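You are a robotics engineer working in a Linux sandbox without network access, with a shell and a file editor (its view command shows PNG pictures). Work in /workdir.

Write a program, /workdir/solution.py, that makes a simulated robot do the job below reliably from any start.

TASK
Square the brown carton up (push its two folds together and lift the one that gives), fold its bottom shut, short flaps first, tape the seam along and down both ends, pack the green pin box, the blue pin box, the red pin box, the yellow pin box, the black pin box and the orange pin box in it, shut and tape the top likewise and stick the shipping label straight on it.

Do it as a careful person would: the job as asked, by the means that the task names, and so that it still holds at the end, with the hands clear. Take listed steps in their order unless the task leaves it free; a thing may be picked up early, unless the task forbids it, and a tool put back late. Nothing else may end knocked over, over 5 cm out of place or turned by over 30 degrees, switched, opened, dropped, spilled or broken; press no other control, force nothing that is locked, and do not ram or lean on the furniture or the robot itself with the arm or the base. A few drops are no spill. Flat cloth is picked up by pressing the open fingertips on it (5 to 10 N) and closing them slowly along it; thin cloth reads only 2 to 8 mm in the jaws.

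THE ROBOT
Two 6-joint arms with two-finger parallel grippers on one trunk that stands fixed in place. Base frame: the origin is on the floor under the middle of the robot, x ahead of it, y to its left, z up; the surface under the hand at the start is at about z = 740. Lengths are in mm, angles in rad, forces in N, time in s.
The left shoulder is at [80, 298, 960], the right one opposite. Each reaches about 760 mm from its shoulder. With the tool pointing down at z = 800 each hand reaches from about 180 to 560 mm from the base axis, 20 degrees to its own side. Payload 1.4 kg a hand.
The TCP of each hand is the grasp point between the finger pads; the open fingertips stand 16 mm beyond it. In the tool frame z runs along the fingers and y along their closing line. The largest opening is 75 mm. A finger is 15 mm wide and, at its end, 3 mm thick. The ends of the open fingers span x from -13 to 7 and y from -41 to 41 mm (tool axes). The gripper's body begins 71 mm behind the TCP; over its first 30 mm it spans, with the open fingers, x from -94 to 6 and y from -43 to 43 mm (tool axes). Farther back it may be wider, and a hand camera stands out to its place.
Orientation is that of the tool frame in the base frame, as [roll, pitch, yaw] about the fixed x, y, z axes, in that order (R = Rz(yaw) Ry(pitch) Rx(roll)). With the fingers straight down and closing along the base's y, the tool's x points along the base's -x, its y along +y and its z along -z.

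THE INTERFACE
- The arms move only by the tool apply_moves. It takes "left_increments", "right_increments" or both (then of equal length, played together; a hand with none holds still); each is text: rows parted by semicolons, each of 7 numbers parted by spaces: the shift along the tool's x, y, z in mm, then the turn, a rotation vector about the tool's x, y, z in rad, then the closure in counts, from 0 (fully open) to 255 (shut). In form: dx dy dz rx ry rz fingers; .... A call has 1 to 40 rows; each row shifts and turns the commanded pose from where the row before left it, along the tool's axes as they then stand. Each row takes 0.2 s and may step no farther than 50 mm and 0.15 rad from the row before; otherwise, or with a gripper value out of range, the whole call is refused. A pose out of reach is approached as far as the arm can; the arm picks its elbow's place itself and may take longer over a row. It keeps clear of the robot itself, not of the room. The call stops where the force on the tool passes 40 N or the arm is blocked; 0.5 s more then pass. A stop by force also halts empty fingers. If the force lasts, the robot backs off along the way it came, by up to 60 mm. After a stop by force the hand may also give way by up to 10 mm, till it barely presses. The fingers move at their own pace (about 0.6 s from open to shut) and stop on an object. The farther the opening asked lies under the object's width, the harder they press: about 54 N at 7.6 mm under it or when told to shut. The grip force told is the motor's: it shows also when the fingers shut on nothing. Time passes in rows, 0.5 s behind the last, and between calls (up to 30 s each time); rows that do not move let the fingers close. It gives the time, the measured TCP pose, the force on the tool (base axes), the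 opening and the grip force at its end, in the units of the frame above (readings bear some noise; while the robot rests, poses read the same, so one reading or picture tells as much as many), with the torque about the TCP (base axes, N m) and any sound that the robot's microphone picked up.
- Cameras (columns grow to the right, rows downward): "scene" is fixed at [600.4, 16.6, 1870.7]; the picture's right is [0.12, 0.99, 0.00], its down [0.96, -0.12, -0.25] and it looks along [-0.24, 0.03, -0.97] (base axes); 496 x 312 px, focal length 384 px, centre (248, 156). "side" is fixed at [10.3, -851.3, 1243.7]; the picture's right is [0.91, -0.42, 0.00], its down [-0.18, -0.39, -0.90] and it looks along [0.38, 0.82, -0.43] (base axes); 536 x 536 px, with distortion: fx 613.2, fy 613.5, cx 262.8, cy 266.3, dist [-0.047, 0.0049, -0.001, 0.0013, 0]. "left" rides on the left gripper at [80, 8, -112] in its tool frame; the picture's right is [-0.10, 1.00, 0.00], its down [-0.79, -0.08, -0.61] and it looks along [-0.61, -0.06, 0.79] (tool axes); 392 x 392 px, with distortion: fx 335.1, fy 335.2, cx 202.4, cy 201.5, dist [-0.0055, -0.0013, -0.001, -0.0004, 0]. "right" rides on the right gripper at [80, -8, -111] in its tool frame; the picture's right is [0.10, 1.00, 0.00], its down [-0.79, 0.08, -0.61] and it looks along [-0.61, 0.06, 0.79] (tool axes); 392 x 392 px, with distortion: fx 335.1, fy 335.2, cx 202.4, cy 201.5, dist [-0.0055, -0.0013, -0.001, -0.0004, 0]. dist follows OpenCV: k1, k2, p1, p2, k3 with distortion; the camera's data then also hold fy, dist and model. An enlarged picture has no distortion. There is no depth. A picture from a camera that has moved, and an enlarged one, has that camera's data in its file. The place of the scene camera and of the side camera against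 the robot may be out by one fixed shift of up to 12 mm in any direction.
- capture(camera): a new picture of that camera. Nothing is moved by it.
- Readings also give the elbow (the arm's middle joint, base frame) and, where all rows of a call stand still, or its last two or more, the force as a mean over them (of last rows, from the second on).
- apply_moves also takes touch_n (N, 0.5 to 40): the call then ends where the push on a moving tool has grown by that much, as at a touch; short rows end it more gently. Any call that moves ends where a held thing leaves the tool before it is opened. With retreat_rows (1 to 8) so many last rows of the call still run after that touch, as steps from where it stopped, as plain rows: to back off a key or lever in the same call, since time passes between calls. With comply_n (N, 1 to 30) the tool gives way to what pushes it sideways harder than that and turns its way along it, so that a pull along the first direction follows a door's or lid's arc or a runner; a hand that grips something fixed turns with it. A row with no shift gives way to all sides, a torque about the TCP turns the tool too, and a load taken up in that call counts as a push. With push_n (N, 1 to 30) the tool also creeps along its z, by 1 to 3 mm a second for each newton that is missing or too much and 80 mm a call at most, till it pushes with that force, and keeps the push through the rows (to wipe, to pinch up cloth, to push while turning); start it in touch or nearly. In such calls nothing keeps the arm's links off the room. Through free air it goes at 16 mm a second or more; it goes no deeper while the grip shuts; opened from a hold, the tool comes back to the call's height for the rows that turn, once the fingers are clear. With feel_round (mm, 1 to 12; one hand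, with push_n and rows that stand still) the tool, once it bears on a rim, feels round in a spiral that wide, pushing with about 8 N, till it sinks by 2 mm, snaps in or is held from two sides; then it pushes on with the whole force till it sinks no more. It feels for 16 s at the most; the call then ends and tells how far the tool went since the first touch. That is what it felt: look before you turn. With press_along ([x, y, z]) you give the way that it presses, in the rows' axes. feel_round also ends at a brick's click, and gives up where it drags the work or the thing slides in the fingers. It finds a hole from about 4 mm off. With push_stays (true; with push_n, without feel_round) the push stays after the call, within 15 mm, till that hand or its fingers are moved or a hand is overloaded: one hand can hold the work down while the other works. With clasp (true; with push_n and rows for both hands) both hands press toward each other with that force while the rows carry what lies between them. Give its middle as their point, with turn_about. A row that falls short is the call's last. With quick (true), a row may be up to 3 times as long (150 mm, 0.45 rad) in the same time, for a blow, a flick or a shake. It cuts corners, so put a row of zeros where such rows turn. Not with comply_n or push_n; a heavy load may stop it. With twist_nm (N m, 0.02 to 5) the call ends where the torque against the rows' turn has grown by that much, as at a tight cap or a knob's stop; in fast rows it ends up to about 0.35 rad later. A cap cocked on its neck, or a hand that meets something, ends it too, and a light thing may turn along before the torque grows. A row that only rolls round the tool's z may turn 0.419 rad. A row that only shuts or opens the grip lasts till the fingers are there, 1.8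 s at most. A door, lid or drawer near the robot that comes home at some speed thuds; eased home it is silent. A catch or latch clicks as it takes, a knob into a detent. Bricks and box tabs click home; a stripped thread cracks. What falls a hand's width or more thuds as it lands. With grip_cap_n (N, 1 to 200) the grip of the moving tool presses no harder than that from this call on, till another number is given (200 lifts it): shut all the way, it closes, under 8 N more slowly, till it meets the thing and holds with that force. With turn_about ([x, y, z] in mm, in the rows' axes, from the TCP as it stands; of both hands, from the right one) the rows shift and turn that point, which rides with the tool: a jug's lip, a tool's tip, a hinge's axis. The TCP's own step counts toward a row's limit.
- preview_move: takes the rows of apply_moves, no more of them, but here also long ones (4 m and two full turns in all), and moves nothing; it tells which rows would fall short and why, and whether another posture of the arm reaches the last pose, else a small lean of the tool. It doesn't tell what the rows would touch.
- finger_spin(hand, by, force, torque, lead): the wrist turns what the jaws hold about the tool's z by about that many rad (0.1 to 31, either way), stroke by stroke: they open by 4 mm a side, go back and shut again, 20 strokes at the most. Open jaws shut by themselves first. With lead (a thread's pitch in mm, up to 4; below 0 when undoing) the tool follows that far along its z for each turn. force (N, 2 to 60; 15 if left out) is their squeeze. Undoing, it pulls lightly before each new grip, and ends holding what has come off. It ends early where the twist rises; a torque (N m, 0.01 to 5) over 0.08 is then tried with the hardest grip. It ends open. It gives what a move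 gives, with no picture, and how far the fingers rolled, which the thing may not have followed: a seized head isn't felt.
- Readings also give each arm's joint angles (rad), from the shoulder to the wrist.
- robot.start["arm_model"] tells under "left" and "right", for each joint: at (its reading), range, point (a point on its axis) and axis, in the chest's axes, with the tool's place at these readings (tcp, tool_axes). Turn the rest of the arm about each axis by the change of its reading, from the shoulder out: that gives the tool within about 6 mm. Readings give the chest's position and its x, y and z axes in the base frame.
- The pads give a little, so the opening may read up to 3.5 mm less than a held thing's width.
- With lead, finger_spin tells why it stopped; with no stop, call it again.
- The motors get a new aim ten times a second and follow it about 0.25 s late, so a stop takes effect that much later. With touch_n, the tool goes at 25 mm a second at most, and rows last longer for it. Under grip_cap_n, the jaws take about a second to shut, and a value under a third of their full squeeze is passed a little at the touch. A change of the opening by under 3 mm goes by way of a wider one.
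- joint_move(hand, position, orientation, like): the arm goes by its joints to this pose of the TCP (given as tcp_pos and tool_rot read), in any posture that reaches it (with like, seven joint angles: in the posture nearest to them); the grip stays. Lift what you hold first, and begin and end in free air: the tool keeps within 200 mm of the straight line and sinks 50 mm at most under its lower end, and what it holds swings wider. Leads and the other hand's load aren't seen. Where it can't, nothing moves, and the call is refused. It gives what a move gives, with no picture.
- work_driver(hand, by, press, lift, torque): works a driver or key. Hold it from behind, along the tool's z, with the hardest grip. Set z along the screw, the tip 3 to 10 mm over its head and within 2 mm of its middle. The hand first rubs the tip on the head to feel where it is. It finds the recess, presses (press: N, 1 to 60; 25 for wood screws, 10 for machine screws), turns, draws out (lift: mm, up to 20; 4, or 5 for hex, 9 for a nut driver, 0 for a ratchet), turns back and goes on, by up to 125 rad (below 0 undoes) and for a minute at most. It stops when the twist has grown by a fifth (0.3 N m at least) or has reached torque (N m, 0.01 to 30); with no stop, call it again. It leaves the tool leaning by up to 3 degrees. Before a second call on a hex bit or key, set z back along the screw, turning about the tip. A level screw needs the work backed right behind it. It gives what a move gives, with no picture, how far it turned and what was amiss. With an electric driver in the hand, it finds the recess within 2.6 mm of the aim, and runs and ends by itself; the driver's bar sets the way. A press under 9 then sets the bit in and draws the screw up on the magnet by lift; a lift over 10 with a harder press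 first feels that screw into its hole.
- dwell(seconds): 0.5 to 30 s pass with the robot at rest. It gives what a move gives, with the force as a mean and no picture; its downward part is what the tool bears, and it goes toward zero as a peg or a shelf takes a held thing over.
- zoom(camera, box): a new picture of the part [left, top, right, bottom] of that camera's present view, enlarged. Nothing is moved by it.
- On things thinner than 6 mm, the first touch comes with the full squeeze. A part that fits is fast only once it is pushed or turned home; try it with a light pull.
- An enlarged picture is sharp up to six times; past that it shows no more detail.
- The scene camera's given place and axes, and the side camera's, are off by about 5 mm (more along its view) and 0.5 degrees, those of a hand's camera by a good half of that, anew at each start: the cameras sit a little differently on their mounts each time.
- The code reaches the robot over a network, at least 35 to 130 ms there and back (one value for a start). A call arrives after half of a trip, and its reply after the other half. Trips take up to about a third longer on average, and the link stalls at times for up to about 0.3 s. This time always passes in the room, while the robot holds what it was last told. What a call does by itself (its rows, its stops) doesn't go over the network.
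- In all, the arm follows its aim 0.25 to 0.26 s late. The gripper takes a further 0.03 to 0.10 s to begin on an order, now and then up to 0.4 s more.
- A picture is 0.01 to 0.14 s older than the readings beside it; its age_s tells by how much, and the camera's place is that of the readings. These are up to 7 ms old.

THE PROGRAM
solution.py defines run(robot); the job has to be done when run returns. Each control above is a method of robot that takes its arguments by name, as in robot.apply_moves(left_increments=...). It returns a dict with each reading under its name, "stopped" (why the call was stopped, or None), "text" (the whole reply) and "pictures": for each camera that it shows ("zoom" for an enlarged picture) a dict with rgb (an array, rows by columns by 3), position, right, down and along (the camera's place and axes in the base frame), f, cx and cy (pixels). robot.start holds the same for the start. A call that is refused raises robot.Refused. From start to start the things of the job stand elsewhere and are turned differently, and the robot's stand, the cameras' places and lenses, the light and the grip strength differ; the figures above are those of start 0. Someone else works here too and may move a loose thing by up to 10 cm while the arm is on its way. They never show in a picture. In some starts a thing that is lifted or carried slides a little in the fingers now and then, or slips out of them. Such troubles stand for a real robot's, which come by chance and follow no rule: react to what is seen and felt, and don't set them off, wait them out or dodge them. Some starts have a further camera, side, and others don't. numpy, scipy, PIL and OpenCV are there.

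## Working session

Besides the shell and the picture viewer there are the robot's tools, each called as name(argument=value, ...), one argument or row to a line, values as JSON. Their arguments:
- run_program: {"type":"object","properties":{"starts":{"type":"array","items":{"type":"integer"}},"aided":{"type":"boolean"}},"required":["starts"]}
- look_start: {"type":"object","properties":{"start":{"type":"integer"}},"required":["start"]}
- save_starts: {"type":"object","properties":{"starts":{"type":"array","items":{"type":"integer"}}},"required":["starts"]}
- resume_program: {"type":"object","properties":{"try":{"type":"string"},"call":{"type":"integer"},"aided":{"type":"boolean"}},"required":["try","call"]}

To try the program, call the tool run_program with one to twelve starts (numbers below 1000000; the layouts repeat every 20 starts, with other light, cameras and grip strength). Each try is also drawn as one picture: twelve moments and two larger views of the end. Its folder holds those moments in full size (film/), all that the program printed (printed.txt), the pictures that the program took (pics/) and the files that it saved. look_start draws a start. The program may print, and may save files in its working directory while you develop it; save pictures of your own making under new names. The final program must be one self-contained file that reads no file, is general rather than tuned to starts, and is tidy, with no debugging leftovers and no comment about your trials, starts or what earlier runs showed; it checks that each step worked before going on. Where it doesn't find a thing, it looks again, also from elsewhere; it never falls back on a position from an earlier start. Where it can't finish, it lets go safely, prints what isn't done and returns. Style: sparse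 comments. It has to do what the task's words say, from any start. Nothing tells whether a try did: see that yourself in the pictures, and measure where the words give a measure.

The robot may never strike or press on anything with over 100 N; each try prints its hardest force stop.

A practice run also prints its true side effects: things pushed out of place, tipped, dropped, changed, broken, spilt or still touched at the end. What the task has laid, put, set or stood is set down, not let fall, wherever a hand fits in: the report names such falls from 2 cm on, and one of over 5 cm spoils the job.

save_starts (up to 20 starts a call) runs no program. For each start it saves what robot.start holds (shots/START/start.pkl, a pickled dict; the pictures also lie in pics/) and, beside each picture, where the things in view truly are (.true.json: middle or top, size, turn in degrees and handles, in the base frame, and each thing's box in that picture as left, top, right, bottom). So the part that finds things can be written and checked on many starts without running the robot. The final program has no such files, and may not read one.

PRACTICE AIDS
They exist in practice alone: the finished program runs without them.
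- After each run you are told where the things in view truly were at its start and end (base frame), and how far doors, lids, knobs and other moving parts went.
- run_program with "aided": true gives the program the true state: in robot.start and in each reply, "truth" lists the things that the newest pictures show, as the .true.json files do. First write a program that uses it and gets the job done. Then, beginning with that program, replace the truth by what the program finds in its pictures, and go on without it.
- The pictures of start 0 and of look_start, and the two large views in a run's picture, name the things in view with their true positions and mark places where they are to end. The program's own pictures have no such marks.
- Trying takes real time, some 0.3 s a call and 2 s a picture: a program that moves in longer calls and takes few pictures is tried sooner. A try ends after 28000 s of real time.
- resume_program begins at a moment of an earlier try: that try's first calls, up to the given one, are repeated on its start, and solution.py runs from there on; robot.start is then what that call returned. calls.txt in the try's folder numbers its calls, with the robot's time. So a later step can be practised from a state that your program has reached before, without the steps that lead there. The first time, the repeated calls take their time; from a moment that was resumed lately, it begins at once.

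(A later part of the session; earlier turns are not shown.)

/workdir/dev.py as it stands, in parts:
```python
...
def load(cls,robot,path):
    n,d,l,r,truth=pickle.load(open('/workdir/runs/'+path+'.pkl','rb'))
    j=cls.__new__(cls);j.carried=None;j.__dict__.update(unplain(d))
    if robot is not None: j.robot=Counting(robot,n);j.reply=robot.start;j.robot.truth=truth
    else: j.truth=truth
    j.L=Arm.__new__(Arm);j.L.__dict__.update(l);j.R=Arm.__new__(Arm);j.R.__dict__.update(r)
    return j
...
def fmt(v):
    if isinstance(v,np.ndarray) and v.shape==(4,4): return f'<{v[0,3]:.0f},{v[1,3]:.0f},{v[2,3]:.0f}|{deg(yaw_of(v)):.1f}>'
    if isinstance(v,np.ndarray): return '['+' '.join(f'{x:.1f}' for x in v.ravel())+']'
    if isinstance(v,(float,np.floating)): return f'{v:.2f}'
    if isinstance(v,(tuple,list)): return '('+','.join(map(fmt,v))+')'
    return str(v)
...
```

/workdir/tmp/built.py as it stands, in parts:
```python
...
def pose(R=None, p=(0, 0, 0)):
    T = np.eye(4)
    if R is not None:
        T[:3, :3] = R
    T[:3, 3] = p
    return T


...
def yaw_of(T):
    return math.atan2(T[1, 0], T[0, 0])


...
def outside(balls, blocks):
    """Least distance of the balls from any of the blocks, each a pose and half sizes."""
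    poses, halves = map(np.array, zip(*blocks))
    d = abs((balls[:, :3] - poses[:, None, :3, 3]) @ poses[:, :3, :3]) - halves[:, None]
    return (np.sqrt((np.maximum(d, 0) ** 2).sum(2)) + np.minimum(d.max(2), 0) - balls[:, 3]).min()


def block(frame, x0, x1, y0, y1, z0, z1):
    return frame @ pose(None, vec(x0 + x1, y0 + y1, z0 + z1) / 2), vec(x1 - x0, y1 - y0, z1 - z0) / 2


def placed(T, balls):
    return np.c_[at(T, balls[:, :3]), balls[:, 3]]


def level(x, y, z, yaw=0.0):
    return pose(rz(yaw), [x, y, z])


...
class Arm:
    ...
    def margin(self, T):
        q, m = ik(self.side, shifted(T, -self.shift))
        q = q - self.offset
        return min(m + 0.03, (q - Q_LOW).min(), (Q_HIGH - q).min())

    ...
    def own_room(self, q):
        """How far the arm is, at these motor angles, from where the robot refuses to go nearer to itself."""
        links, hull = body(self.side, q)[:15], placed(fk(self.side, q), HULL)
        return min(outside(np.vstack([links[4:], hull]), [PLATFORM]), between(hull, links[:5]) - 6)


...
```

```bash
cd /workdir; cat runs/055*/log.txt | cut -c1-220
```

```text
VARIANT 82 (35, 45, -90) (45, 50, 90) 6 [321, 92, 742] tilt 0 right=83 left=83 back=97 [np.float64(0.37), np.float64(0.11)]
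   0 [-1.8 113.6 0.9] [4.2 -120.7 -1.8] [-0.5 8.1 -0.6] [0.7 -9.0 -0.9] [-1.1 -0.4 0.1] [-0.6 -1.0 -1.3] [332, 90, 742] tilt 0 left=87 right=87 back=93
   5 [-1.5 113.8 3.4] [4.3 -120.7 -1.0] [0.3 8.6 -2.3] [0.2 -8.9 -2.7] [-0.7 0.1 0.3] [-0.8 -0.3 -1.4] [332, 91, 744] tilt 0 left=87 right=87 back=93
   10 [-1.9 113.8 7.9] [6.7 -120.6 3.4] [-0.5 8.1 -0.6] [2.6 -8.6 -2.4] [-0.7 0.4 0.2] [-1.0 -0.4 -1.8] [332, 92, 748] tilt 1 left=86 right=86 back=94
   15 [-2.0 113.8 13.4] [7.7 -120.2 8.9] [0.7 6.8 -1.1] [0.3 -8.1 -2.0] [-0.7 0.5 0.2] [-1.0 -0.4 -1.9] [332, 92, 754] tilt 1 left=86 right=86 back=94
   20 [-0.4 114.1 17.7] [9.0 -119.4 15.1] [0.0 7.6 -2.4] [0.0 -8.9 -1.6] [-0.3 -0.1 0.2] [-0.7 -0.7 -1.9] [334, 93, 759] tilt 1 left=85 right=85 back=95
   30 [-4.1 112.7 27.8] [8.1 -116.9 29.9] [0.8 4.8 -1.9] [0.3 -4.3 -2.1] [-0.8 1.2 0.1] [0.2 -1.0 -1.2] [332, 95, 791] tilt 13 left=71 right=71 back=109
   45 [-11.0 106.0 42.1] [-0.4 -104.7 55.7] [0.2 1.8 -3.7] [-0.6 -1.9 -1.5] [-1.9 2.9 -0.7] [2.7 -1.9 2.1] [327, 100, 805] tilt 22 left=60 right=60 back=120
   0 [-9.1 103.9 12.0] [-0.0 -103.5 14.3] [-1.6 1.1 2.2] [0.4 -1.2 1.8] [-4.4 0.8 -0.9] [2.7 -1.7 2.2] [338, 108, 781] tilt 21 left=53 right=53 back=127
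VARIANT 112 (35, 45, -90) (45, 50, 90) 6 [334, 116, 742] tilt 0 left=73 right=73 back=107 [np.float64(0.37), np.float64(0.14)]
   0 [-1.2 116.6 -1.7] [1.2 -109.4 6.2] [0.2 3.0 -1.1] [0.1 -2.8 -0.1] [-0.6 0.5 -0.0] [1.3 -0.9 0.7] [329, 101, 768] tilt 14 right=71 left=71 back=109
   30 [-6.7 112.7 27.1] [0.4 -103.6 41.1] [-1.1 1.3 -1.6] [0.2 -2.4 -1.6] [-1.3 2.3 -0.4] [2.6 -1.9 1.9] [328, 106, 792] tilt 20 right=63 left=63 back=117
   60 [-6.5 112.4 57.5] [-1.3 -103.0 71.2] [-0.3 0.7 -1.6] [0.0 -0.9 -2.2] [-1.3 2.2 -0.5] [2.8 -1.9 2.4] [315, 104, 795] tilt 22 right=64 left=64 back=116
   0 [-2.7 111.0 10.9] [0.6 -101.7 16.2] [-1.2 1.3 1.7] [0.5 -0.1 2.1] [-3.5 0.2 -0.4] [3.0 -2.1 2.4] [338, 114, 780] tilt 20 left=58 right=58 back=122
VARIANT 112 (35, 45, -90) (35, 50, 90) 6 [336, 119, 742] tilt 0 left=76 right=76 [np.float64(0.37), np.float64(0.15)]
   0 [-0.7 115.9 1.0] [4.8 -118.3 1.0] [-0.6 9.8 0.1] [0.0 -10.3 1.7] [-0.8 0.5 0.8] [0.5 -0.5 -1.0] [340, 103, 742] tilt 0 left=83 right=83 back=97
   30 [-1.8 115.4 29.8] [8.5 -118.4 23.1] [0.9 8.0 -1.8] [0.5 -7.9 -2.2] [-0.7 0.6 0.7] [-0.1 -0.0 -1.7] [340, 103, 768] tilt 1 left=84 right=84 back=96
   60 [-3.3 114.4 57.8] [6.9 -119.1 52.3] [-0.3 7.0 -1.7] [0.5 -9.0 -2.4] [-0.7 1.2 0.7] [-0.2 0.2 -1.6] [337, 102, 797] tilt 1 left=83 right=83 back=97
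   0 [-0.1 115.9 2.0] [5.7 -118.6 -1.8] [-0.2 6.5 2.1] [1.0 -6.6 1.3] [0.0 -0.3 0.6] [-0.1 -0.2 -1.7] [341, 102, 742] tilt 1 left=83 right=83 back=97
VARIANT 112 (35, 45, -90) (45, 50, 90) 9 [335, 103, 742] tilt 0 left=83 right=83 back=97 [np.float64(0.37), np.float64(0.14)]
   0 [-1.3 119.5 3.0] [2.3 -115.3 2.3] [-0.5 10.7 0.3] [0.2 -11.5 0.7] [-1.9 0.0 0.7] [0.2 -1.3 0.0] [338, 98, 742] tilt 0 left=87 right=87 back=93
   30 [-3.0 117.6 30.5] [1.7 -116.0 24.6] [-0.9 8.8 -2.5] [0.7 -10.1 -2.5] [-1.4 0.4 0.5] [-0.4 -0.2 -0.1] [336, 97, 767] tilt 1 left=88 right=88 back=92
   60 [-2.3 116.9 60.5] [2.4 -116.5 53.7] [1.1 10.8 -1.0] [-0.1 -10.7 -1.7] [-0.8 0.4 0.6] [-0.6 0.1 -0.4] [336, 97, 796] tilt 1 left=87 right=87 back=93
   0 [1.1 118.4 3.4] [6.9 -114.6 0.7] [-0.3 9.4 2.1] [1.0 -9.6 1.2] [-0.3 -0.8 0.5] [-0.3 -0.6 -0.9] [342, 99, 742] tilt 0 left=86 right=86 back=94
VARIANT 112 (45, 45, -90) (35, 50, 90) 6 [337, 101, 742] tilt 0 left=83 right=83 back=97 [np.float64(0.23), np.float64(0.15)]
   0 [-0.8 117.7 0.4] [0.9 -116.7 4.8] [-1.4 10.7 0.9] [-0.7 -10.4 1.6] [-0.6 0.2 0.3] [1.2 -0.8 0.3] [343, 96, 742] tilt 0 left=87 right=87 back=93
   30 [-2.4 117.7 26.4] [6.5 -117.2 24.5] [0.8 8.1 -2.0] [0.7 -8.2 -1.6] [0.0 1.1 0.8] [-0.1 0.1 -1.1] [343, 100, 765] tilt 2 left=86 right=86 back=94
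   60 [-2.3 117.0 55.3] [4.9 -117.5 53.9] [-0.3 7.3 -2.0] [-0.5 -7.4 -2.5] [0.0 1.3 0.6] [-0.2 0.2 -1.1] [342, 98, 794] tilt 2 left=87 right=87 back=93
   0 [2.4 118.8 -0.3] [4.9 -116.2 3.9] [-1.0 8.7 3.1] [-1.3 -7.6 1.8] [0.6 -0.2 0.6] [0.5 -0.9 -1.0] [347, 98, 742] tilt 0 left=86 right=86 back=94
CHECKPOINT test call 185 t 264.3
```

```bash
cd /workdir
cat src/f_gun.py src/z_run.py stub_all.py; cat dry.py all20.sh t_d.py
```

```text
GUN_WEIGHT, GUN_MIDDLE, HANDLE_WIDTH = 4.8, vec(-125, 45, 0), 21.5


def gun_grasp(tilt, way):
    """The tool in the gun's frame; way is +1 with the camera toward the nose, -1 toward the handle's end."""
    return pose(axes(ry(-rad(tilt)) @ -Z, way * X), [-188 + 2 * way, 33.3, -2])


TAPING_GRASP = gun_grasp(20, 1)
PLAIN_GRASPS = [gun_grasp(tilt, -1) for tilt in (25, 15, 35, 4)]


def outline(frame, x0, x1, y0, y1, z=15.0):
    """Points along the sides of an oblong, as balls."""
    corners = [(x0, y0), (x1, y0), (x1, y1), (x0, y1), (x0, y0)]
    points = np.vstack([np.linspace(a, b, 12) for a, b in zip(corners, corners[1:])])
    return placed(frame, np.c_[points, np.tile([z, 0], (len(points), 1))])


class Layout(Sight):
    """Chooses where on the table each step is done."""

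    def inside_table(self, points):
        x, y, _ = at(inv(self.leaflet), points).T
        return min(x.min() + 335, y.min() + 575, 510 - y.max())

    def from_boxes(self, balls):
        return outside(balls, [b for name in COLOURS for b in self.blocks.get(name, [])] + [MAST])

    def squaring_spot(self, slack=0.0):
        """Where the flat carton should lie, with room for the hands at its folds."""
        here = self.carton

        def worth(F, _):
            fold = np.vstack([outline(F, -128, 128, 60, 112), outline(F, -20, 60, 112, 135)])
            right = at(F, -286 * Y)
            lacks = [self.from_boxes(outline(F, -128, 128, -272, 112)) - 25, self.from_boxes(fold) - 42,
                     outside(outline(F, -128, 128, -272, 112, 5), self.blocks["leaflet"]) - 8,
                     F[0, 3] - 305, right[0] - np.interp(right[1], [-450, -300], [345, 305]), (440 - F[0, 3]) / 2,
                     self.inside_table(at(F, [[-40, -110, 0], [-40, 110, 0]])), (F[0, 3] - F[1, 3] - 275) / 3]
            far, turn = gap_between(F, here)
            return np.minimum(lacks, 0).sum() - 0.05 * far - 10 * turn - slack * (F is not here)

        return best_of([here] + [level(here[0, 3] + x, here[1, 3] + y, TABLE, yaw_of(here) * k) for k in (1, 0.5, 0)
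                                 for x in range(-40, 101, 10) for y in range(-90, 21, 10)], worth)[0]

    def plan_spots(self):
        """Where the carton is shut and taped (the gun must clear the mast), turned over, and packed."""
        foot = self.leaflet[0, 3]
        x = np.clip(380, foot - 230, foot - 134)
        y, yaw = (np.interp(x, [337, 355, 380, 420], a) for a in ([-160, -145, -110, -80], [26, 31, 39, 47]))
        self.work_spot = level(x, y, TABLE, rad(yaw))
        x = np.clip(330, foot - 220, foot - 150)
        self.middle_spot = level(x, -40, TABLE)
        across = math.sqrt(438 ** 2 - (x - 60) ** 2)
        self.packing_spot = level(x, 300 - across, TABLE, math.atan2(x - 60, across))

    def parking_spot(self, flat):
        """A place for the gun, out of the way and turned so that the hand can take it either way round."""
        things = self.things(("table", "gun")) + flat_blocks(flat)
        fold = [block(flat, -40, 70, -300, -270, 0, 200)]
        carton = [block(self.work_spot, -83, 83, -113, 113, 0, 200)]

        def worth(G, floor):
            balls = placed(G, GUN_PLAN)
            values = [(outside(balls, things) - 4) / 25, outside(balls, fold) / 25, outside(balls, carton) / 130,
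                      (self.inside_table(at(G, [GUN_MIDDLE])) - 10) / 60]
            bonus = 0.1 * np.minimum(values, 1.5).sum()
            for grasps in ([TAPING_GRASP], PLAIN_GRASPS):
                if min(1, *values) + bonus > floor:
                    values.append(1.3 * self.grasp_for([G], grasps, floor / 1.3 - bonus)[1])
            return min(1, *values) + bonus

        options = [level(*self.on_table(x, y), TABLE + 29, rad(yaw)) @ pose(None, -GUN_MIDDLE)
                   for x in range(-320, 70, 20) for y in range(-560, -230, 20) for yaw in range(-135, 136, 10)]
        return best_of([G for G in options if self.R.margin(G @ TAPING_GRASP) > 0.05], worth)[0]

    def grasp_for(self, places, grasps, floor=-math.inf):
        return best_of(grasps, lambda H, best: self.ease(self.R, [shifted(G @ H, h * Z) for G in places for h in (0, 80)],
                                                         ("arm", "gun", "table"), max(best, floor)))


class Gun(Layout):
    def look_for_gun(self):
        middle = at(self.gun, [-140, 45, 0])
        self.park(self.R)
        self.set_gun(self.seek("tape gun", find_gun, middle, (230, 230), [self.scene_view(middle, 280)]))

    def take_gun(self, grasps, bound_for=()):
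        R = self.R
        self.look_for_gun()
        looked_twice = False
        for _ in range(4):
            H, ease = self.grasp_for([self.gun, *bound_for], grasps)
            T, middle = self.gun @ H, at(self.gun, [-140, 45, 0])
            R.fingers = counts(50)
            self.travel({R: shifted(T, 80 * Z)})
            self.move({R: shifted(T, 50 * Z)})
            self.settle(R)
            view, before = self.scene_view(middle, 280), self.gun
            self.note("above", ease, gun_stays(view, before), view)
            if gun_stays(view, before) or looked_twice:
                break
            self.look_for_gun()
            looked_twice = gap_between(before, self.gun)[0] < 8
        if self.gun_home is None:
            self.gun_home = self.gun
        need(not self.move({R: T}, step=15, touch_n=18), "the hand met something over the tape gun")
        self.settle(R, tries=2)
        self.grip(R, 0, grip_cap_n=200)
        need(self.holds(R, HANDLE_WIDTH), "the tape gun's handle was missed")
        self.grasp, R.held = H, placed(inv(H), GUN_BALLS)
        R.loads["weight"] = GUN_WEIGHT * Z, at(inv(H), GUN_MIDDLE)
        del self.blocks["gun"]
        self.move({R: shifted(T, 70 * Z)}, step=15)
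        need(self.holds(R, HANDLE_WIDTH), "the tape gun slipped from the fingers")

    def lay_gun(self, G):
        R, T = self.R, G @ self.grasp
        self.travel({R: shifted(T, 70 * Z)})
        self.move({R: shifted(T, 25 * Z)})
        self.settle(R)
        self.move({R: T}, step=8)
        R.loads, R.held = {}, None
        self.move({R: T}, rest=2)
        self.set_gun(G)
        self.grip(R, 50)
        self.move({R: shifted(T, 80 * Z)})

    def put_gun_down(self):
        """Lays the gun on its spot if it is still in the hand."""
        R = self.R
        for _ in range(3):
            if "gun" not in self.blocks and self.holds(R, HANDLE_WIDTH):
                succeeds(self.lay_gun, self.gun_spot)
        if "gun" not in self.blocks:
            self.set_gun(level(*at(R.now @ inv(self.grasp), GUN_MIDDLE)[:2], TABLE + 29) @ pose(None, -GUN_MIDDLE))
            super().withdraw(R)

    def withdraw(self, *arms):
        R = self.R
        if R in arms and "gun" not in self.blocks:
            R.push()
            R.last = None
            succeeds(self.move, {R: shifted(R.now, 50 * Z)})
            self.put_gun_down()
        super().withdraw(*arms)

    def move_gun(self, G):
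        def step(_):
            self.take_gun(PLAIN_GRASPS, [G])
            self.lay_gun(G)
            self.look_for_gun()
            far, turn = gap_between(self.gun @ pose(None, GUN_MIDDLE), G @ pose(None, GUN_MIDDLE))
            self.note("gun", far, deg(turn))
            need(far < 20 and turn < 0.2, "the tape gun does not lie where it should")

        self.persist(step, 4)

    def park_gun(self):
        self.plan_spots()
        self.gun_spot = self.parking_spot(self.squaring_spot(6))
        self.move_gun(self.gun_spot)


def run(robot):
    job = Labelling(robot)
    steps = [("look over the table", job.calibrate), ("lay the tape gun ready", job.park_gun),
             ("make room for the carton", job.clear_work_spot), ("square the carton up", job.square),
             ("stand it bottom up", job.stand_inverted), ("fold the bottom's short flaps", job.fold_bottom_shorts),
             ("shut and tape the bottom", job.seal_bottom), ("stand the carton upright", job.stand_upright),
             ("pack the pin boxes", job.pack), ("shut and tape the top", job.seal_top),
             ("turn the carton for the label", job.ready_label), ("stick the label on", job.stick_label)]
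    for k, (_, step) in enumerate(steps):
        try:
            step()
        except (Failed, robot.Refused) as trouble:
            print(f"Stopped: {trouble}. Not done: {'; '.join(name for name, _ in steps[k:])}.")
            job.withdraw(job.R, job.L)
            break
    try:
        job.return_gun()
    except (Failed, robot.Refused) as trouble:
        print(f"Stopped: {trouble}. Not done: put the tape gun back.")
    job.withdraw(job.R, job.L)
exec(open('/workdir/dev.py').read())
ALL=['calibrate','park_gun','clear_work_spot','square','stand_inverted','fold_bottom_shorts','seal_bottom','stand_upright','pack','seal_top','ready_label','stick_label','return_gun']
def run(robot):
    stages(robot,Labelling,ALL,pics=('ended','wiped'),truths=('carried','near90','gripped','put','far80'),quiet=('way',),cks=('shut',))
# kinematic dry run: reports least joint margin and clearance per stage
exec(open('/workdir/dev.py').read())
import re
def dry(cls):
    class Dry(cls):
        def play(s,plans,**k):
            f=sys._getframe()
            while f.f_code.co_name in('play','move','travel','hold','grip','park','roll','succeeds'): f=f.f_back
            s.tag=f'{f.f_code.co_name}:{f.f_lineno}'
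            for i in range(len(next(iter(plans.values())))):
                for a,p in plans.items():
                    a.cmd=p[i];q,m=ik(a.side,p[i]);bc=a.balls(q);s.rec(a.name[0]+':own',a.own_room(q)-3);s.rec(a.name[0]+':cmast',outside(bc[4:],[MAST])+8,'/%d'%(4+np.argmin([outside(b[None],[MAST]) for b in bc[4:]])) if outside(bc[4:],[MAST])<0 else '');a.q=q-a.give(q-a.give(q));a.read=fk(a.side,a.q);s.rec('m'+a.name[0],m,'/j%d'%(np.minimum(q-Q_LOW,Q_HIGH-q).argmin()+1) if m>min(np.minimum(q-Q_LOW,Q_HIGH-q))-1e-6 else '/far')
                s.rows+=1
                if s.rows%2==0:
                    A,B=s.L.balls(),s.R.balls();D=np.linalg.norm(A[:,None,:3]-B[:,:3],axis=2)-A[:,3:]-B[:,3];s.rec('arms',D.min(),'/%d,%d'%np.unravel_index(D.argmin(),D.shape))
                    for a in plans:
                        b=a.balls()
                        for n,bs in {**s.blocks}.items():
                            bb=b[4:] if n not in('carton','table','gun')+tuple(COLOURS) else np.vstack([b[4:19],b[20:22]])
                            s.rec(a.name[0]+':'+n,outside(bb,bs))
            s.rows+=3
            for a in plans: a.gap=75*(1-a.fingers/255)
        def rec(s,k,v,x=''):
            if v<s.least.get(k,(1e9,))[0]: s.least[k]=(v,s.tag+x)
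        def note(s,tag,*a,**k):
            if tag in('clasped','drawing'): s.blocks.pop('carton',0)
            if tag in s.show: s.out.append(f'{tag}'+re.sub(r'np.float64|(?<=\.\d\d)\d+| ','',str(a)))
        def settle(s,*a,**k): s.rows+=4
        def holds(s,*a): return True
        def gave_way(s,*a): return True
        def locate(s,*e,busy=None,least=0): s.set_carton(s.carton,e[0]);s.park(*[a for a in(s.L,s.R) if a is not busy]);return e[0]
        def clasping(s,*a): return True
        def lies_at(s,*a): return True
        def hand_view(s,*a): return s.scene
        def scene_view(s,*a): return s.scene
        def look_for_box(s,n):
            s.park(s.L)
            if n not in s.boxes: s.set_box(n,level(*s.on_table(-60,480),770))
        def look_for_flat(s,r): s.park(s.L,s.R);s.blocks['carton']=flat_blocks(s.carton)
        def look_for_gun(s): s.park(s.R)
        def stage(s,name,*a):
            s.least={};s.tag='';s.out=[];s.rows=0;t0=time.time()
            try: getattr(s,name)(*a)
            except Failed as e: print('gave up',name,e);s.withdraw(s.R,s.L)
            bad=[f'{k}={v:.2f}@{t}' if k in('ml','mr') else f'{k}={v:.0f}@{t}' for k,(v,t) in s.least.items() if v<{'ml':.06,'mr':.06,'arms':35}.get(k,3) and not(name in('fold_bottom_shorts','seal_bottom','seal_top','pack') and k.endswith(':carton'))]
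            if bad or s.out: print('  ',name,f'{s.rows/5:.0f}s cpu{time.time()-t0:.0f}',*bad,*s.out)
    return Dry
def start(cls,k,show=()):
    j=lay(dry(cls),k);j.show=show;j.packed=[];j.carried=None;j.reply={"text":""}
    for a in(j.L,j.R): a.q=PARK.copy();a.cmd=a.read=a.last=fk(a.side,PARK)
    return j
gun_stays=lambda *a:True
find_boxes=lambda *a:{}
fit_edges=lambda v,e,f,*a:(1,f)
_need=need
CHAOS=[0];_rng=np.random.default_rng(1)
def need(c,t):
    if _rng.random()<CHAOS[0]*(1 if t else .08): raise Failed('chaos '+str(t))
find_label=lambda *a:None
#!/bin/bash
# all20.sh MODES [layouts]
cd /workdir; m=$1; shift; L=(${@:-0 1 2 3 4 5 6 7 8 9 10 11 12 13 14 15 16 17 18 19}); A=(); B=()
for i in ${!L[@]}; do if ((i%2)); then B+=(${L[$i]}); else A+=(${L[$i]}); fi; done
export OMP_NUM_THREADS=1 OPENBLAS_NUM_THREADS=1
python3 t_d.py $m ${A[@]} > tmp/o1 2>&1 & python3 t_d.py $m ${B[@]} > tmp/o2 2>&1; wait; cat tmp/o1 tmp/o2
exec(open('dry.py').read())
for k in map(int,sys.argv[2:]):
    j=start(Labelling,k,('clasp',) if 'v' in sys.argv[1] else ());j.gun_home=j.gun;j.plan_spots();print(k,j.leaflet[:2,3],fmt(j.work_spot));m=sys.argv[1];CHAOS[0]=.09*('x' in m)
    j.gun_spot=j.parking_spot(j.squaring_spot(6));j.stage('move_gun',j.gun_spot);j.carton=j.squaring_spot();j.stage('clear_work_spot')
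    if 'q' in m: j.stage('square');j.stage('stand_inverted');j.stage('fold_bottom_shorts')
    if 'b' in m: j.set_carton(j.middle_spot,CREASED);j.stage('seal_bottom')
    if 'u' in m: j.carton=j.work_spot;j.stage('stand_upright')
    if 'p' in m: j.carton=j.middle_spot;j.stage('pack')
    if 't' in m: j.set_carton(j.packing_spot,UPRIGHT_OPEN);j.stage('seal_top')
    if 'l' in m: j.carton=j.work_spot;j.look_for_label=lambda:j.park(j.R);j.stage('ready_label');j.stage('stick_label');j.stage('return_gun')
```

```bash
cd /workdir; cat src/e_sight.py src/h_tape.py
```

```text
GUN_BALLS = np.array([[-285, 33, 0, 18], [-255, 33, 0, 18], [-225, 33, 0, 18], [-195, 33, 0, 18], [-106, 58, 0, 56],
                      [-60, 20, 0, 30], [-150, 45, 0, 30], [-25, 10, 0, 26], [0, 0, 0, 22]], float)


GUN_PLAN = np.array([[a, 33, -5, 12] for a in range(-285, -150, 20)] + [[-106, 58, -15, 55], [-150, 45, -15, 15], [-60, 15, -15, 20],
                     [-25, 15, -15, 20], [0, 0, -15, 13]], float)


def gun_blocks(gun):
    return [block(gun, -297, -160, 21, 45, -29, 16), block(gun, -165, -50, 4, 114, -29, 29),
            block(gun, -60, 13, -13, 40, -29, 29)]


def flat_blocks(flat):
    return [block(flat, -128, 128, -272, 112, 0, 12)]


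class Sight(Motion):
    def __init__(self, robot):
        super().__init__(robot)
        picture = robot.start["pictures"]["scene"]
        self.scene = View(picture, camera_pose(picture))
        self.leaflet = self.gun = self.gun_home = self.label = self.carton = self.carried = None
        self.boxes, self.packed = {}, []

    def hand_view(self, arm, box=(0, 0, 392, 392)):
        picture = self.robot.zoom(camera=arm.name, box=[int(v) for v in box])["pictures"]["zoom"]
        view = View(picture, arm.now @ arm.mount, arm)
        half = arm.gap / 2
        for s in (-1, 1):
            finger = [[9, s * (half - 1), 19], [9, s * (half + 5), 19], [9, s * (half + 14), -20],
                      [9, s * (half + 50), -75], [9, s * (half - 2), -75], [-16, s * (half - 2), 19],
                      [-55, s * (half - 2), -55], [-16, s * (half + 5), 19]]
            outline = cv2.convexHull(view.pixels(at(arm.now, finger)).astype(np.int32))
            cv2.fillConvexPoly(view.free, outline, 0)
        view.free[max(0, int(view.centre[1] + 0.42 * view.f)):] = 0
        view.hide(self.other(arm).balls()[4:])
        return view

    def scene_view(self, middle, reach):
        """Enlarges the scene camera's picture round a point."""
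        corners = self.scene.pixels([middle + reach * rz(a)[:, 0] for a in rad(np.arange(0, 360, 45))])
        size = self.scene.rgb.shape[1::-1]
        low, high = np.clip(corners.min(0), 0, np.subtract(size, 40)), np.clip(corners.max(0) + 1, 40, size)
        picture = self.robot.zoom(camera="scene", box=[int(v) for v in (*low, *high)])["pictures"]["zoom"]
        view = View(picture, self.scene.T)
        for arm in (self.L, self.R):
            view.hide(arm.balls())
        return view

    def view_from(self, arm, target, distance, near=None):
        """Takes a picture of a place from as steeply above it as the arm can, without straying far from near."""
        near = arm.ik(arm.aim if near is None else near)
        bearing = math.atan2(target[1] + 300 * arm.side, target[0] - 60)

        def posed(option):
            tilt, swing, roll = rad(option)
            frame = pose(rz(bearing + swing) @ ry(-tilt) @ rz(roll) @ axes(-Z, Y), target)
            return frame @ pose(None, -distance * Z) @ pose(rx(-0.22)) @ inv(arm.mount)

        def worth(option, floor):
            T = posed(option)
            cost = option[0] / 60 + 0.15 * abs(arm.ik(T) - near).max()
            return min(0.7, self.ease(arm, [T], (), (floor + cost) / 3)) * 3 - cost

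        option, _ = best_of(itertools.product((10, 25, 40, 55), (0, -35, 35), (0, -45, 45, -90, 90)), worth)
        arm.fingers = 0
        self.travel({arm: posed(option)})
        return self.hand_view(arm)

    def calibrate(self):
        """Looks over the table with all three cameras, and fits the robot's model to the pictures."""
        L, R = self.L, self.R
        self.park(L, R)
        views = [self.scene_view(vec(*middle), reach) for middle, reach in
                 (((430, 310, 760), 290), ((590, 0, 860), 270), ((370, -60, 750), 300), ((400, -430, 780), 270))]
        for left, right in zip(TOUR["left"], TOUR["right"]):
            self.travel({L: np.array(left), R: np.array(right)})
            views += [self.hand_view(L), self.hand_view(R)]
            if right[0] > 1:
                views.insert(4, self.scene_view(vec(400, -480, 780), 300))
        bundle = Bundle(views, (L, R))
        if len(bundle.points) < 30:
            raise Failed("the cameras' pictures could not be matched")
        for arm, x in ((L, bundle.x), (R, bundle.x[15:])):
            arm.offset, arm.shift, arm.last = x[:6], bundle.shift(arm.side)[0], None
            arm.mount = arm.nominal_mount @ pose(rot(x[6:9]), x[9:12])
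        for view in views + [self.scene]:
            view.T = bundle.camera(view)[0]
        self.survey(views, bundle.points)

    def survey(self, views, points):
        left = [view for view in views if view.side < 0]
        self.leaflet = find_leaflet(points, views[1:2])
        self.blocks["leaflet"] = [block(self.leaflet @ pose(ry(LEAFLET_LEAN)), -2, 70, -214, 214, 0, 310),
                                  block(self.leaflet, 0, 136, -214, 214, 0, 60)]
        self.blocks["wall"] = [block(self.leaflet, 130, 300, -1000, 1000, -100, 1000)]
        for view in views[:1] + left:
            if len(self.boxes) < len(COLOURS):
                for name, (_, box) in find_boxes(view, self.on_table(-130, 350), (260, 260)).items():
                    self.set_box(name, self.boxes.get(name, box))
        self.set_gun(self.seek("tape gun", find_gun, self.on_table(-130, -350), (230, 200), views[4:2:-1]))
        self.set_label(self.seek("label", find_label, self.on_table(-150, -520), (230, 180), views[4:2:-1]))
        self.carton = find_flat(views[2:3], level(*self.on_table(-190, 40), TABLE), 130)[1]
        self.blocks["carton"] = flat_blocks(self.carton)

    def seek(self, name, find, middle, half, views):
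        """Looks for a thing on the right in these views, then with the right hand from above."""
        places = ([*(middle[:2] + shift), TABLE + 50] for shift in ((0, 0), (-90, -50), (90, -50), (0, 90)))
        for view in itertools.chain(views, (self.view_from(self.R, vec(*place), 340) for place in places)):
            found = find(view, middle, half)
            if found is not None:
                return found
        raise Failed(f"the {name} was not found")

    def on_table(self, x, y):
        """A place on the table, from the foot of the leaflet."""
        return at(self.leaflet, [x, y, 0])[:2]

    def set_box(self, name, box):
        self.boxes[name], self.blocks[name] = box, [block(box, -37.5, 37.5, -22, 22, -30, 0)]

    def set_gun(self, gun):
        self.gun, self.blocks["gun"] = gun, gun_blocks(gun)

    def set_label(self, label):
        self.label = label
        self.blocks["feeder"] = [block(label, -60, 60, -34, 86, -75, 0)]
        self.blocks["label"] = [block(label, -38, 38, -57, 57, -3, 1)]


TAIL, END_LEAN = 52.0, 52.0
ON_WALL, ON_TOP, IN_AIR = vec(0.5, 0, 0.6), vec(0.5, 0.6, 0), vec(0.6, 0.6, 0.6)


class Taping(Carton):
    def gun_on(self, top, s, h, lean):
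        """The tool with the gun's roller s along the seam and h over the top, the handle leaning forward."""
        lean = rad(lean)
        nose, back = -(Z * math.cos(lean) + Y * math.sin(lean)), Z * math.sin(lean) - Y * math.cos(lean)
        return self.carton @ pose(np.column_stack([nose, back, np.cross(nose, back)]), [0, s, top + h]) @ self.grasp

    def roll(self, s, h, lean, force=(0, 0), free=IN_AIR, **options):
        """Moves the roller, pressing along and up; what it lags by in the free directions is added to the next move."""
        R, C, roller = self.R, self.carton, inv(self.grasp)[:3, 3]
        R.push(C[:3, :3] @ vec(0, *force), roller)
        self.move({R: shifted(self.gun_on(self.top, s, h, lean), C[:3, :3] @ self.lag)}, **{"step": 6, **options})
        place = R.where(C, roller) - self.top * Z
        self.lag = np.clip(self.lag + free * (vec(0, s, h) - place), -14, 14)
        self.note("roll", s, h, place, self.lag, self.heard.count("rip"))
        return place

    def pinning(self, poses):
        """Where the left fingertips can press on the far flap while the gun passes these poses."""
        L, R = self.L, self.R
        passing = np.vstack([R.balls(R.ik(T)) for T in poses])
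        passing[np.arange(len(passing)) % (len(passing) // len(poses)) > 25, 3] -= 30

        def hand(option, up=0.0):
            v, inward, along, turn = option
            return self.carton @ tip([62, v, self.top + up], vec(-inward, -along, -1), rz(rad(turn)) @ Y)

        def worth(option, floor):
            value = min(1.0, min(L.margin(hand(option, up)) for up in (0, 30)) / 0.12)
            if value > floor:
                value = min(value, (between(L.balls(L.ik(hand(option))), passing) - 15) / 45)
            return min(value, self.ease(L, [hand(option, up) for up in (0, 34)], ("arm", "carton"), floor)) if value > floor else value

        option, ease = best_of(itertools.product((20, -20, 55, -60, 90), (0.5, 0.8, 1.1, 1.5, 1.9), (0.4, 0.8, 0, 1.3, -0.3),
                                                 (0, 45, -45, -90, 90)), worth)
        self.note("clasp", option, ease)
        return hand(option), hand(option, 30)

    def pin(self):
        """The left hand makes way for the gun and holds the carton down by its far edge."""
        L = self.L
        L.push()
        self.move({L: shifted(L.aim, self.carton[:3, :3] @ vec(0, 15, 22))}, step=12)
        L.fingers = 255
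        pin, over = self.pinning([self.gun_on(self.top, *e) for e in (
            (-55, 12, 14), (0, 12, 20), (50, 12, 32), (105, 12, END_LEAN), (128, 5, END_LEAN), (128, -TAIL, END_LEAN),
            (133, -TAIL, 36))])
        self.travel({L: over})
        self.move({L: pin}, step=10)
        L.push(-22 * Z)
        self.move({L: pin}, rest=2)

    def start_strip(self):
        """Feels for the top, then lays tape up the right end wall and onto the seam. Corners are passed unloaded."""
        R = self.R
        self.lag = np.zeros(3)
        R.push()
        self.travel({R: self.gun_on(self.top, -92, 45, 12)})
        self.move({R: self.gun_on(self.top, -92, 26, 12)})
        self.settle(R)
        self.roll(-92, 12, 12, (0, -1.5), ON_TOP, step=4, rest=1)
        above = self.roll(-92, 12, 12, (0, -2), ON_TOP, rest=1)[2] - 11.5
        need(abs(above) < 12, "the roller did not meet the flaps")
        self.grasp = shifted(self.grasp, -above * X)
        for s, h in ((-100, 28), (-145, 20), (-145, -TAIL)):
            self.roll(s, h, 12, step=14, free=IN_AIR * (h < 0))
        self.heard = ""
        self.roll(-127, -TAIL, 12, free=ON_WALL)
        self.lag[1] = 0
        wall = self.roll(-125, -TAIL, 12, (6.5, 0), ON_WALL, rest=3)[1]
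        self.carton = shifted(self.carton, (wall + 123.5) * self.carton[:3, 1])
        self.roll(-125, -38, 12, (6.5, 1.5), ON_WALL, step=4)
        self.heard = self.heard.replace("snap", "")
        for h in (-25, -13):
            self.roll(-125, h, 12, (6.5, 1.5), ON_WALL, step=4)
        self.note("wall")
        for s, h, force, free in ((-125, -13, (3, 0.7), ON_WALL), (-125, -13, (0.3, 0), ON_WALL), (-124, 6, (0, 0), ON_WALL),
                                  (-114, 15, (0, 0), IN_AIR), (-104, 15, (0, 0), IN_AIR)):
            self.roll(s, h, 12, force, free)
        self.lag[2] = 0
        self.roll(-104, 12, 12, (0, -2), ON_TOP)
        self.roll(-104, 12, 12, (0, -6.5), ON_TOP, rest=2)
        for s in (-80, -55):
            self.roll(s, 12, 12, (1, -6.5), ON_TOP)
        need("snap" not in self.heard and self.heard.count("rip") > 2, "the tape did not take")

    def end_strip(self):
        """Runs on along the seam and down the left end wall, and tips the blade onto the tape."""
        for s, lean in ((-15, 18), (25, 26), (55, 38), (80, 50), (93, END_LEAN), (103, END_LEAN)):
            self.roll(s, 12, lean, (0.9, -6.5), ON_TOP, step=7)
        self.note("laid")
        for s, h, force, free in ((103, 12, (0.4, -3), ON_TOP), (103, 12, (0, -0.3), ON_TOP), (120, 12, (0, 0), ON_TOP),
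                                  (130, 2, (0, 0), IN_AIR), (130, -10, (0, 0), IN_AIR)):
            self.roll(s, h, END_LEAN, force, free)
        self.lag[1] = 0
        self.roll(127, -10, END_LEAN, (-2, 0), ON_WALL)
        self.roll(127, -10, END_LEAN, (-6.5, 0), ON_WALL, rest=2)
        for h in (-26, -42):
            self.roll(127, h, END_LEAN, (-6.5, -1.3), ON_WALL, step=4)
        whole = "snap" not in self.heard and self.heard.count("rip") > 10
        self.heard = ""
        self.roll(127, -TAIL - 2, END_LEAN, (-6.5, -1.3), ON_WALL, step=4)
        self.note("down")
        for lean in (42, 36, 30):
            if "snap" not in self.heard or lean == 42:
                self.roll(127, -TAIL, lean, (-4, 0), ON_WALL, turn=0.05, rest=2)
        whole &= "snap" in self.heard
        self.roll(138, -TAIL, 36)
        self.roll(150, -10, 22, step=14)
        self.roll(150, 60, 5, step=20)
        self.R.push()
        self.note("ended", whole)
        need(whole, "the tape did not come off in one piece")

    def tape(self, top):
        """The left hand is holding both long flaps down."""
        L, self.top = self.L, top
        self.persist(lambda _: self.take_gun([TAPING_GRASP]), 4, [self.R])
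        self.start_strip()
        self.note("started")
        self.pin()
        self.end_strip()
        L.push()
        self.move({L: shifted(L.aim, 30 * Z)})
        self.park(L)

    def seal(self, hinge, v, shape, shut):
        """Shuts the flaps and tapes them; after a mishap it goes on from the flaps that are bent by then."""
        self.bent = 0

        def step(_):
            if not self.bent:
                self.draw_to(self.work_spot, shape)
                shut()
                self.check_shut(hinge)
            else:
                self.locate(ajar_edges(hinge))
                if max(np.divide(gap_between(self.carton, self.work_spot), (22, rad(9)))) > 1:
                    self.slide_to(self.work_spot, hinge - 30)
                    self.locate(ajar_edges(hinge))
                if self.bent == 1:
                    self.shut_longs(hinge, v)
                    self.check_shut(hinge)
                else:
                    self.press_longs(hinge)
            self.tape(hinge + 3)

        self.persist(step, 5)
        self.put_gun_down()

    def seal_bottom(self):
        self.seal(HINGE_INVERTED, 40, CREASED, self.shut_bottom)

    def seal_top(self):
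        self.seal(HINGE_UPRIGHT, 85, UPRIGHT_OPEN, self.shut_top)
```

```bash
cd /workdir; cat > t_h3.py <<'E'
exec(open('/workdir/dev.py').read())
runs=['054_start0','054_start1','054_start9','054_start10','054_start16','053_start2','053_start12','053_start15','053_start17','053_start18','053_start4','053_start7']
BODY=np.array([b for b in HULL if b[2]<-50]+[[-12,s*28,-18,12] for s in(-1,1)]+[[-32,s*30,-42,14] for s in (-1,1)])
for run in runs:
    j=load(Labelling,None,run+'/ck_square');C=j.carton
    def P(arm,o,b):
        v,a,way=o[1:]
        a=rad(a)
        return pose(ry(rad(b)),[-48,-25,163])@tip([-52,v,0],vec(math.cos(a),arm.side*math.sin(a),0),way*vec(-math.sin(a)*arm.side,math.cos(a),0))
    spot=j.middle_spot
    def Cs(t):
        xy=C[:3,3]+(spot[:3,3]-C[:3,3])*t/90
        h=128*math.sin(rad(t))+82*math.cos(rad(t))+10
        return level(xy[0],xy[1],TABLE+h,yaw_of(C)*(1-t/90))@pose(ry(rad(t)))@pose(None,[0,0,-82])
    tube=[block(C,-128,128,-140,-110,0,166),block(C,-128,128,82,112,0,166),block(C,-128,128,-140,84,159,166)]
    res=[]
    for arm in (j.L,j.R):
        for o in itertools.product((0,10,20,30),(-60,-30,0,30,60),(0,15,30,45,60),(1,-1)):
            b=o[0];T0=C@P(arm,o,b)
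            poses=[T0,T0@pose(None,-45*Z)]+[Cs(t)@P(arm,o,0) for t in (b+5,45,70,90)]
            m=min(arm.margin(T) for T in poses)
            if m<0: continue
            walls=outside(placed(T0,BODY),tube[:2]);top=outside(placed(T0,HULL[:5]),tube[2:])
            own=min(arm.own_room(arm.ik(T)-arm.offset) for T in poses)
            room=min(j.room(arm,arm.ik(T),('arm','carton')) for T in poses)
            res.append((min(m/.2,walls/10,top/10,room/15,1)-b/100,arm.name,o,round(m,2),round(walls),round(top),round(own),round(room)))
    res.sort(reverse=True)
    print(run,fmt(C),'foot',round(j.leaflet[0,3]))
    for r in res[:2]: print('   ',fmt(r))
    for bb in (0,10,20):
        r=[x for x in res if x[2][0]==bb]
        if r and r[0] not in res[:2]: print('      ',fmt(r[0]))
E
python3 t_h3.py
```

```text
054_start0 <440,39,740|5.8> foot 588
    (0.90,right,(10,60,30,-1),0.23,33,33,26,21)
    (0.80,right,(20,60,30,-1),0.24,41,39,59,54)
054_start1 <379,116,740|0.6> foot 583
    (0.80,right,(20,60,30,-1),0.30,41,39,44,27)
    (0.80,right,(20,30,45,-1),0.47,11,11,43,38)
       (-0.95,right,(0,60,30,-1),0.01,32,31,-9,-14)
       (0.70,right,(10,60,30,-1),0.30,33,33,17,12)
054_start9 <323,107,740|-1.0> foot 471
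    (0.79,left,(20,-30,30,1),0.20,40,39,22,17)
    (0.70,right,(30,0,60,-1),0.21,13,25,39,34)
       (-2.38,right,(0,60,30,-1),0.07,32,31,-19,-36)
       (0.38,left,(10,-30,30,1),0.10,33,33,16,11)
054_start10 <333,-40,740|-3.5> foot 486
    (0.80,right,(20,30,30,-1),0.29,40,39,20,15)
    (0.80,left,(20,60,30,1),0.23,26,39,20,15)
       (-0.35,right,(10,30,30,-1),0.18,33,33,1,-4)
054_start16 <407,33,740|-5.8> foot 578
    (0.90,right,(10,60,30,-1),0.33,33,33,27,22)
    (0.90,right,(10,30,30,-1),0.34,33,33,26,21)
       (0.80,right,(20,60,30,-1),0.33,41,39,55,48)
053_start2 <339,67,740|1.1> foot 482
    (0.80,right,(20,30,45,-1),0.28,11,11,28,23)
    (0.80,left,(20,0,30,1),0.21,40,39,22,17)
       (-1.93,right,(0,60,15,-1),0.06,30,27,-15,-29)
       (0.03,right,(10,-60,30,-1),0.13,9,33,7,2)
053_start12 <366,127,740|-3.6> foot 540
    (0.80,right,(20,30,45,-1),0.59,11,11,24,19)
    (0.80,right,(20,0,60,-1),0.29,13,13,25,20)
       (-1.85,right,(0,30,15,-1),0.04,43,27,-23,-28)
       (-0.27,right,(10,30,45,-1),0.29,0,0,2,-3)
053_start15 <320,-79,740|6.7> foot 492
    (0.70,right,(30,60,30,-1),0.22,45,48,43,38)
    (0.70,left,(30,0,60,1),0.36,12,25,41,31)
       (-1.34,left,(0,-60,45,1),0.03,-2,-7,-13,-20)
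       (-0.25,right,(10,30,15,-1),0.01,44,29,3,-2)
       (0.53,left,(20,30,60,1),0.20,7,13,24,19)
053_start17 <455,38,740|-1.5> foot 651
    (0.80,right,(20,30,45,-1),0.20,11,11,62,57)
    (0.80,right,(20,0,45,-1),0.23,30,29,62,57)
       (-0.12,right,(10,30,45,-1),0.06,0,0,38,33)
053_start18 <332,21,740|7.1> foot 590
    (0.80,right,(20,30,30,-1),0.22,40,39,20,15)
    (0.80,left,(20,60,30,1),0.21,26,39,25,20)
       (-0.20,left,(10,0,45,1),0.06,5,22,4,-1)
053_start4 <308,2,740|4.4> foot 470
    (0.70,right,(30,60,45,-1),0.22,24,24,57,29)
    (0.70,right,(30,30,30,-1),0.42,51,48,53,19)
       (0.20,right,(10,0,30,-1),0.11,38,33,13,4)
       (0.63,right,(20,0,30,-1),0.20,45,39,27,12)
053_start7 <383,-14,740|-5.5> foot 546
    (0.80,right,(20,60,30,-1),0.40,41,39,39,28)
    (0.80,right,(20,30,30,-1),0.35,40,39,39,29)
       (0.42,right,(10,60,30,-1),0.31,33,33,13,8)
```

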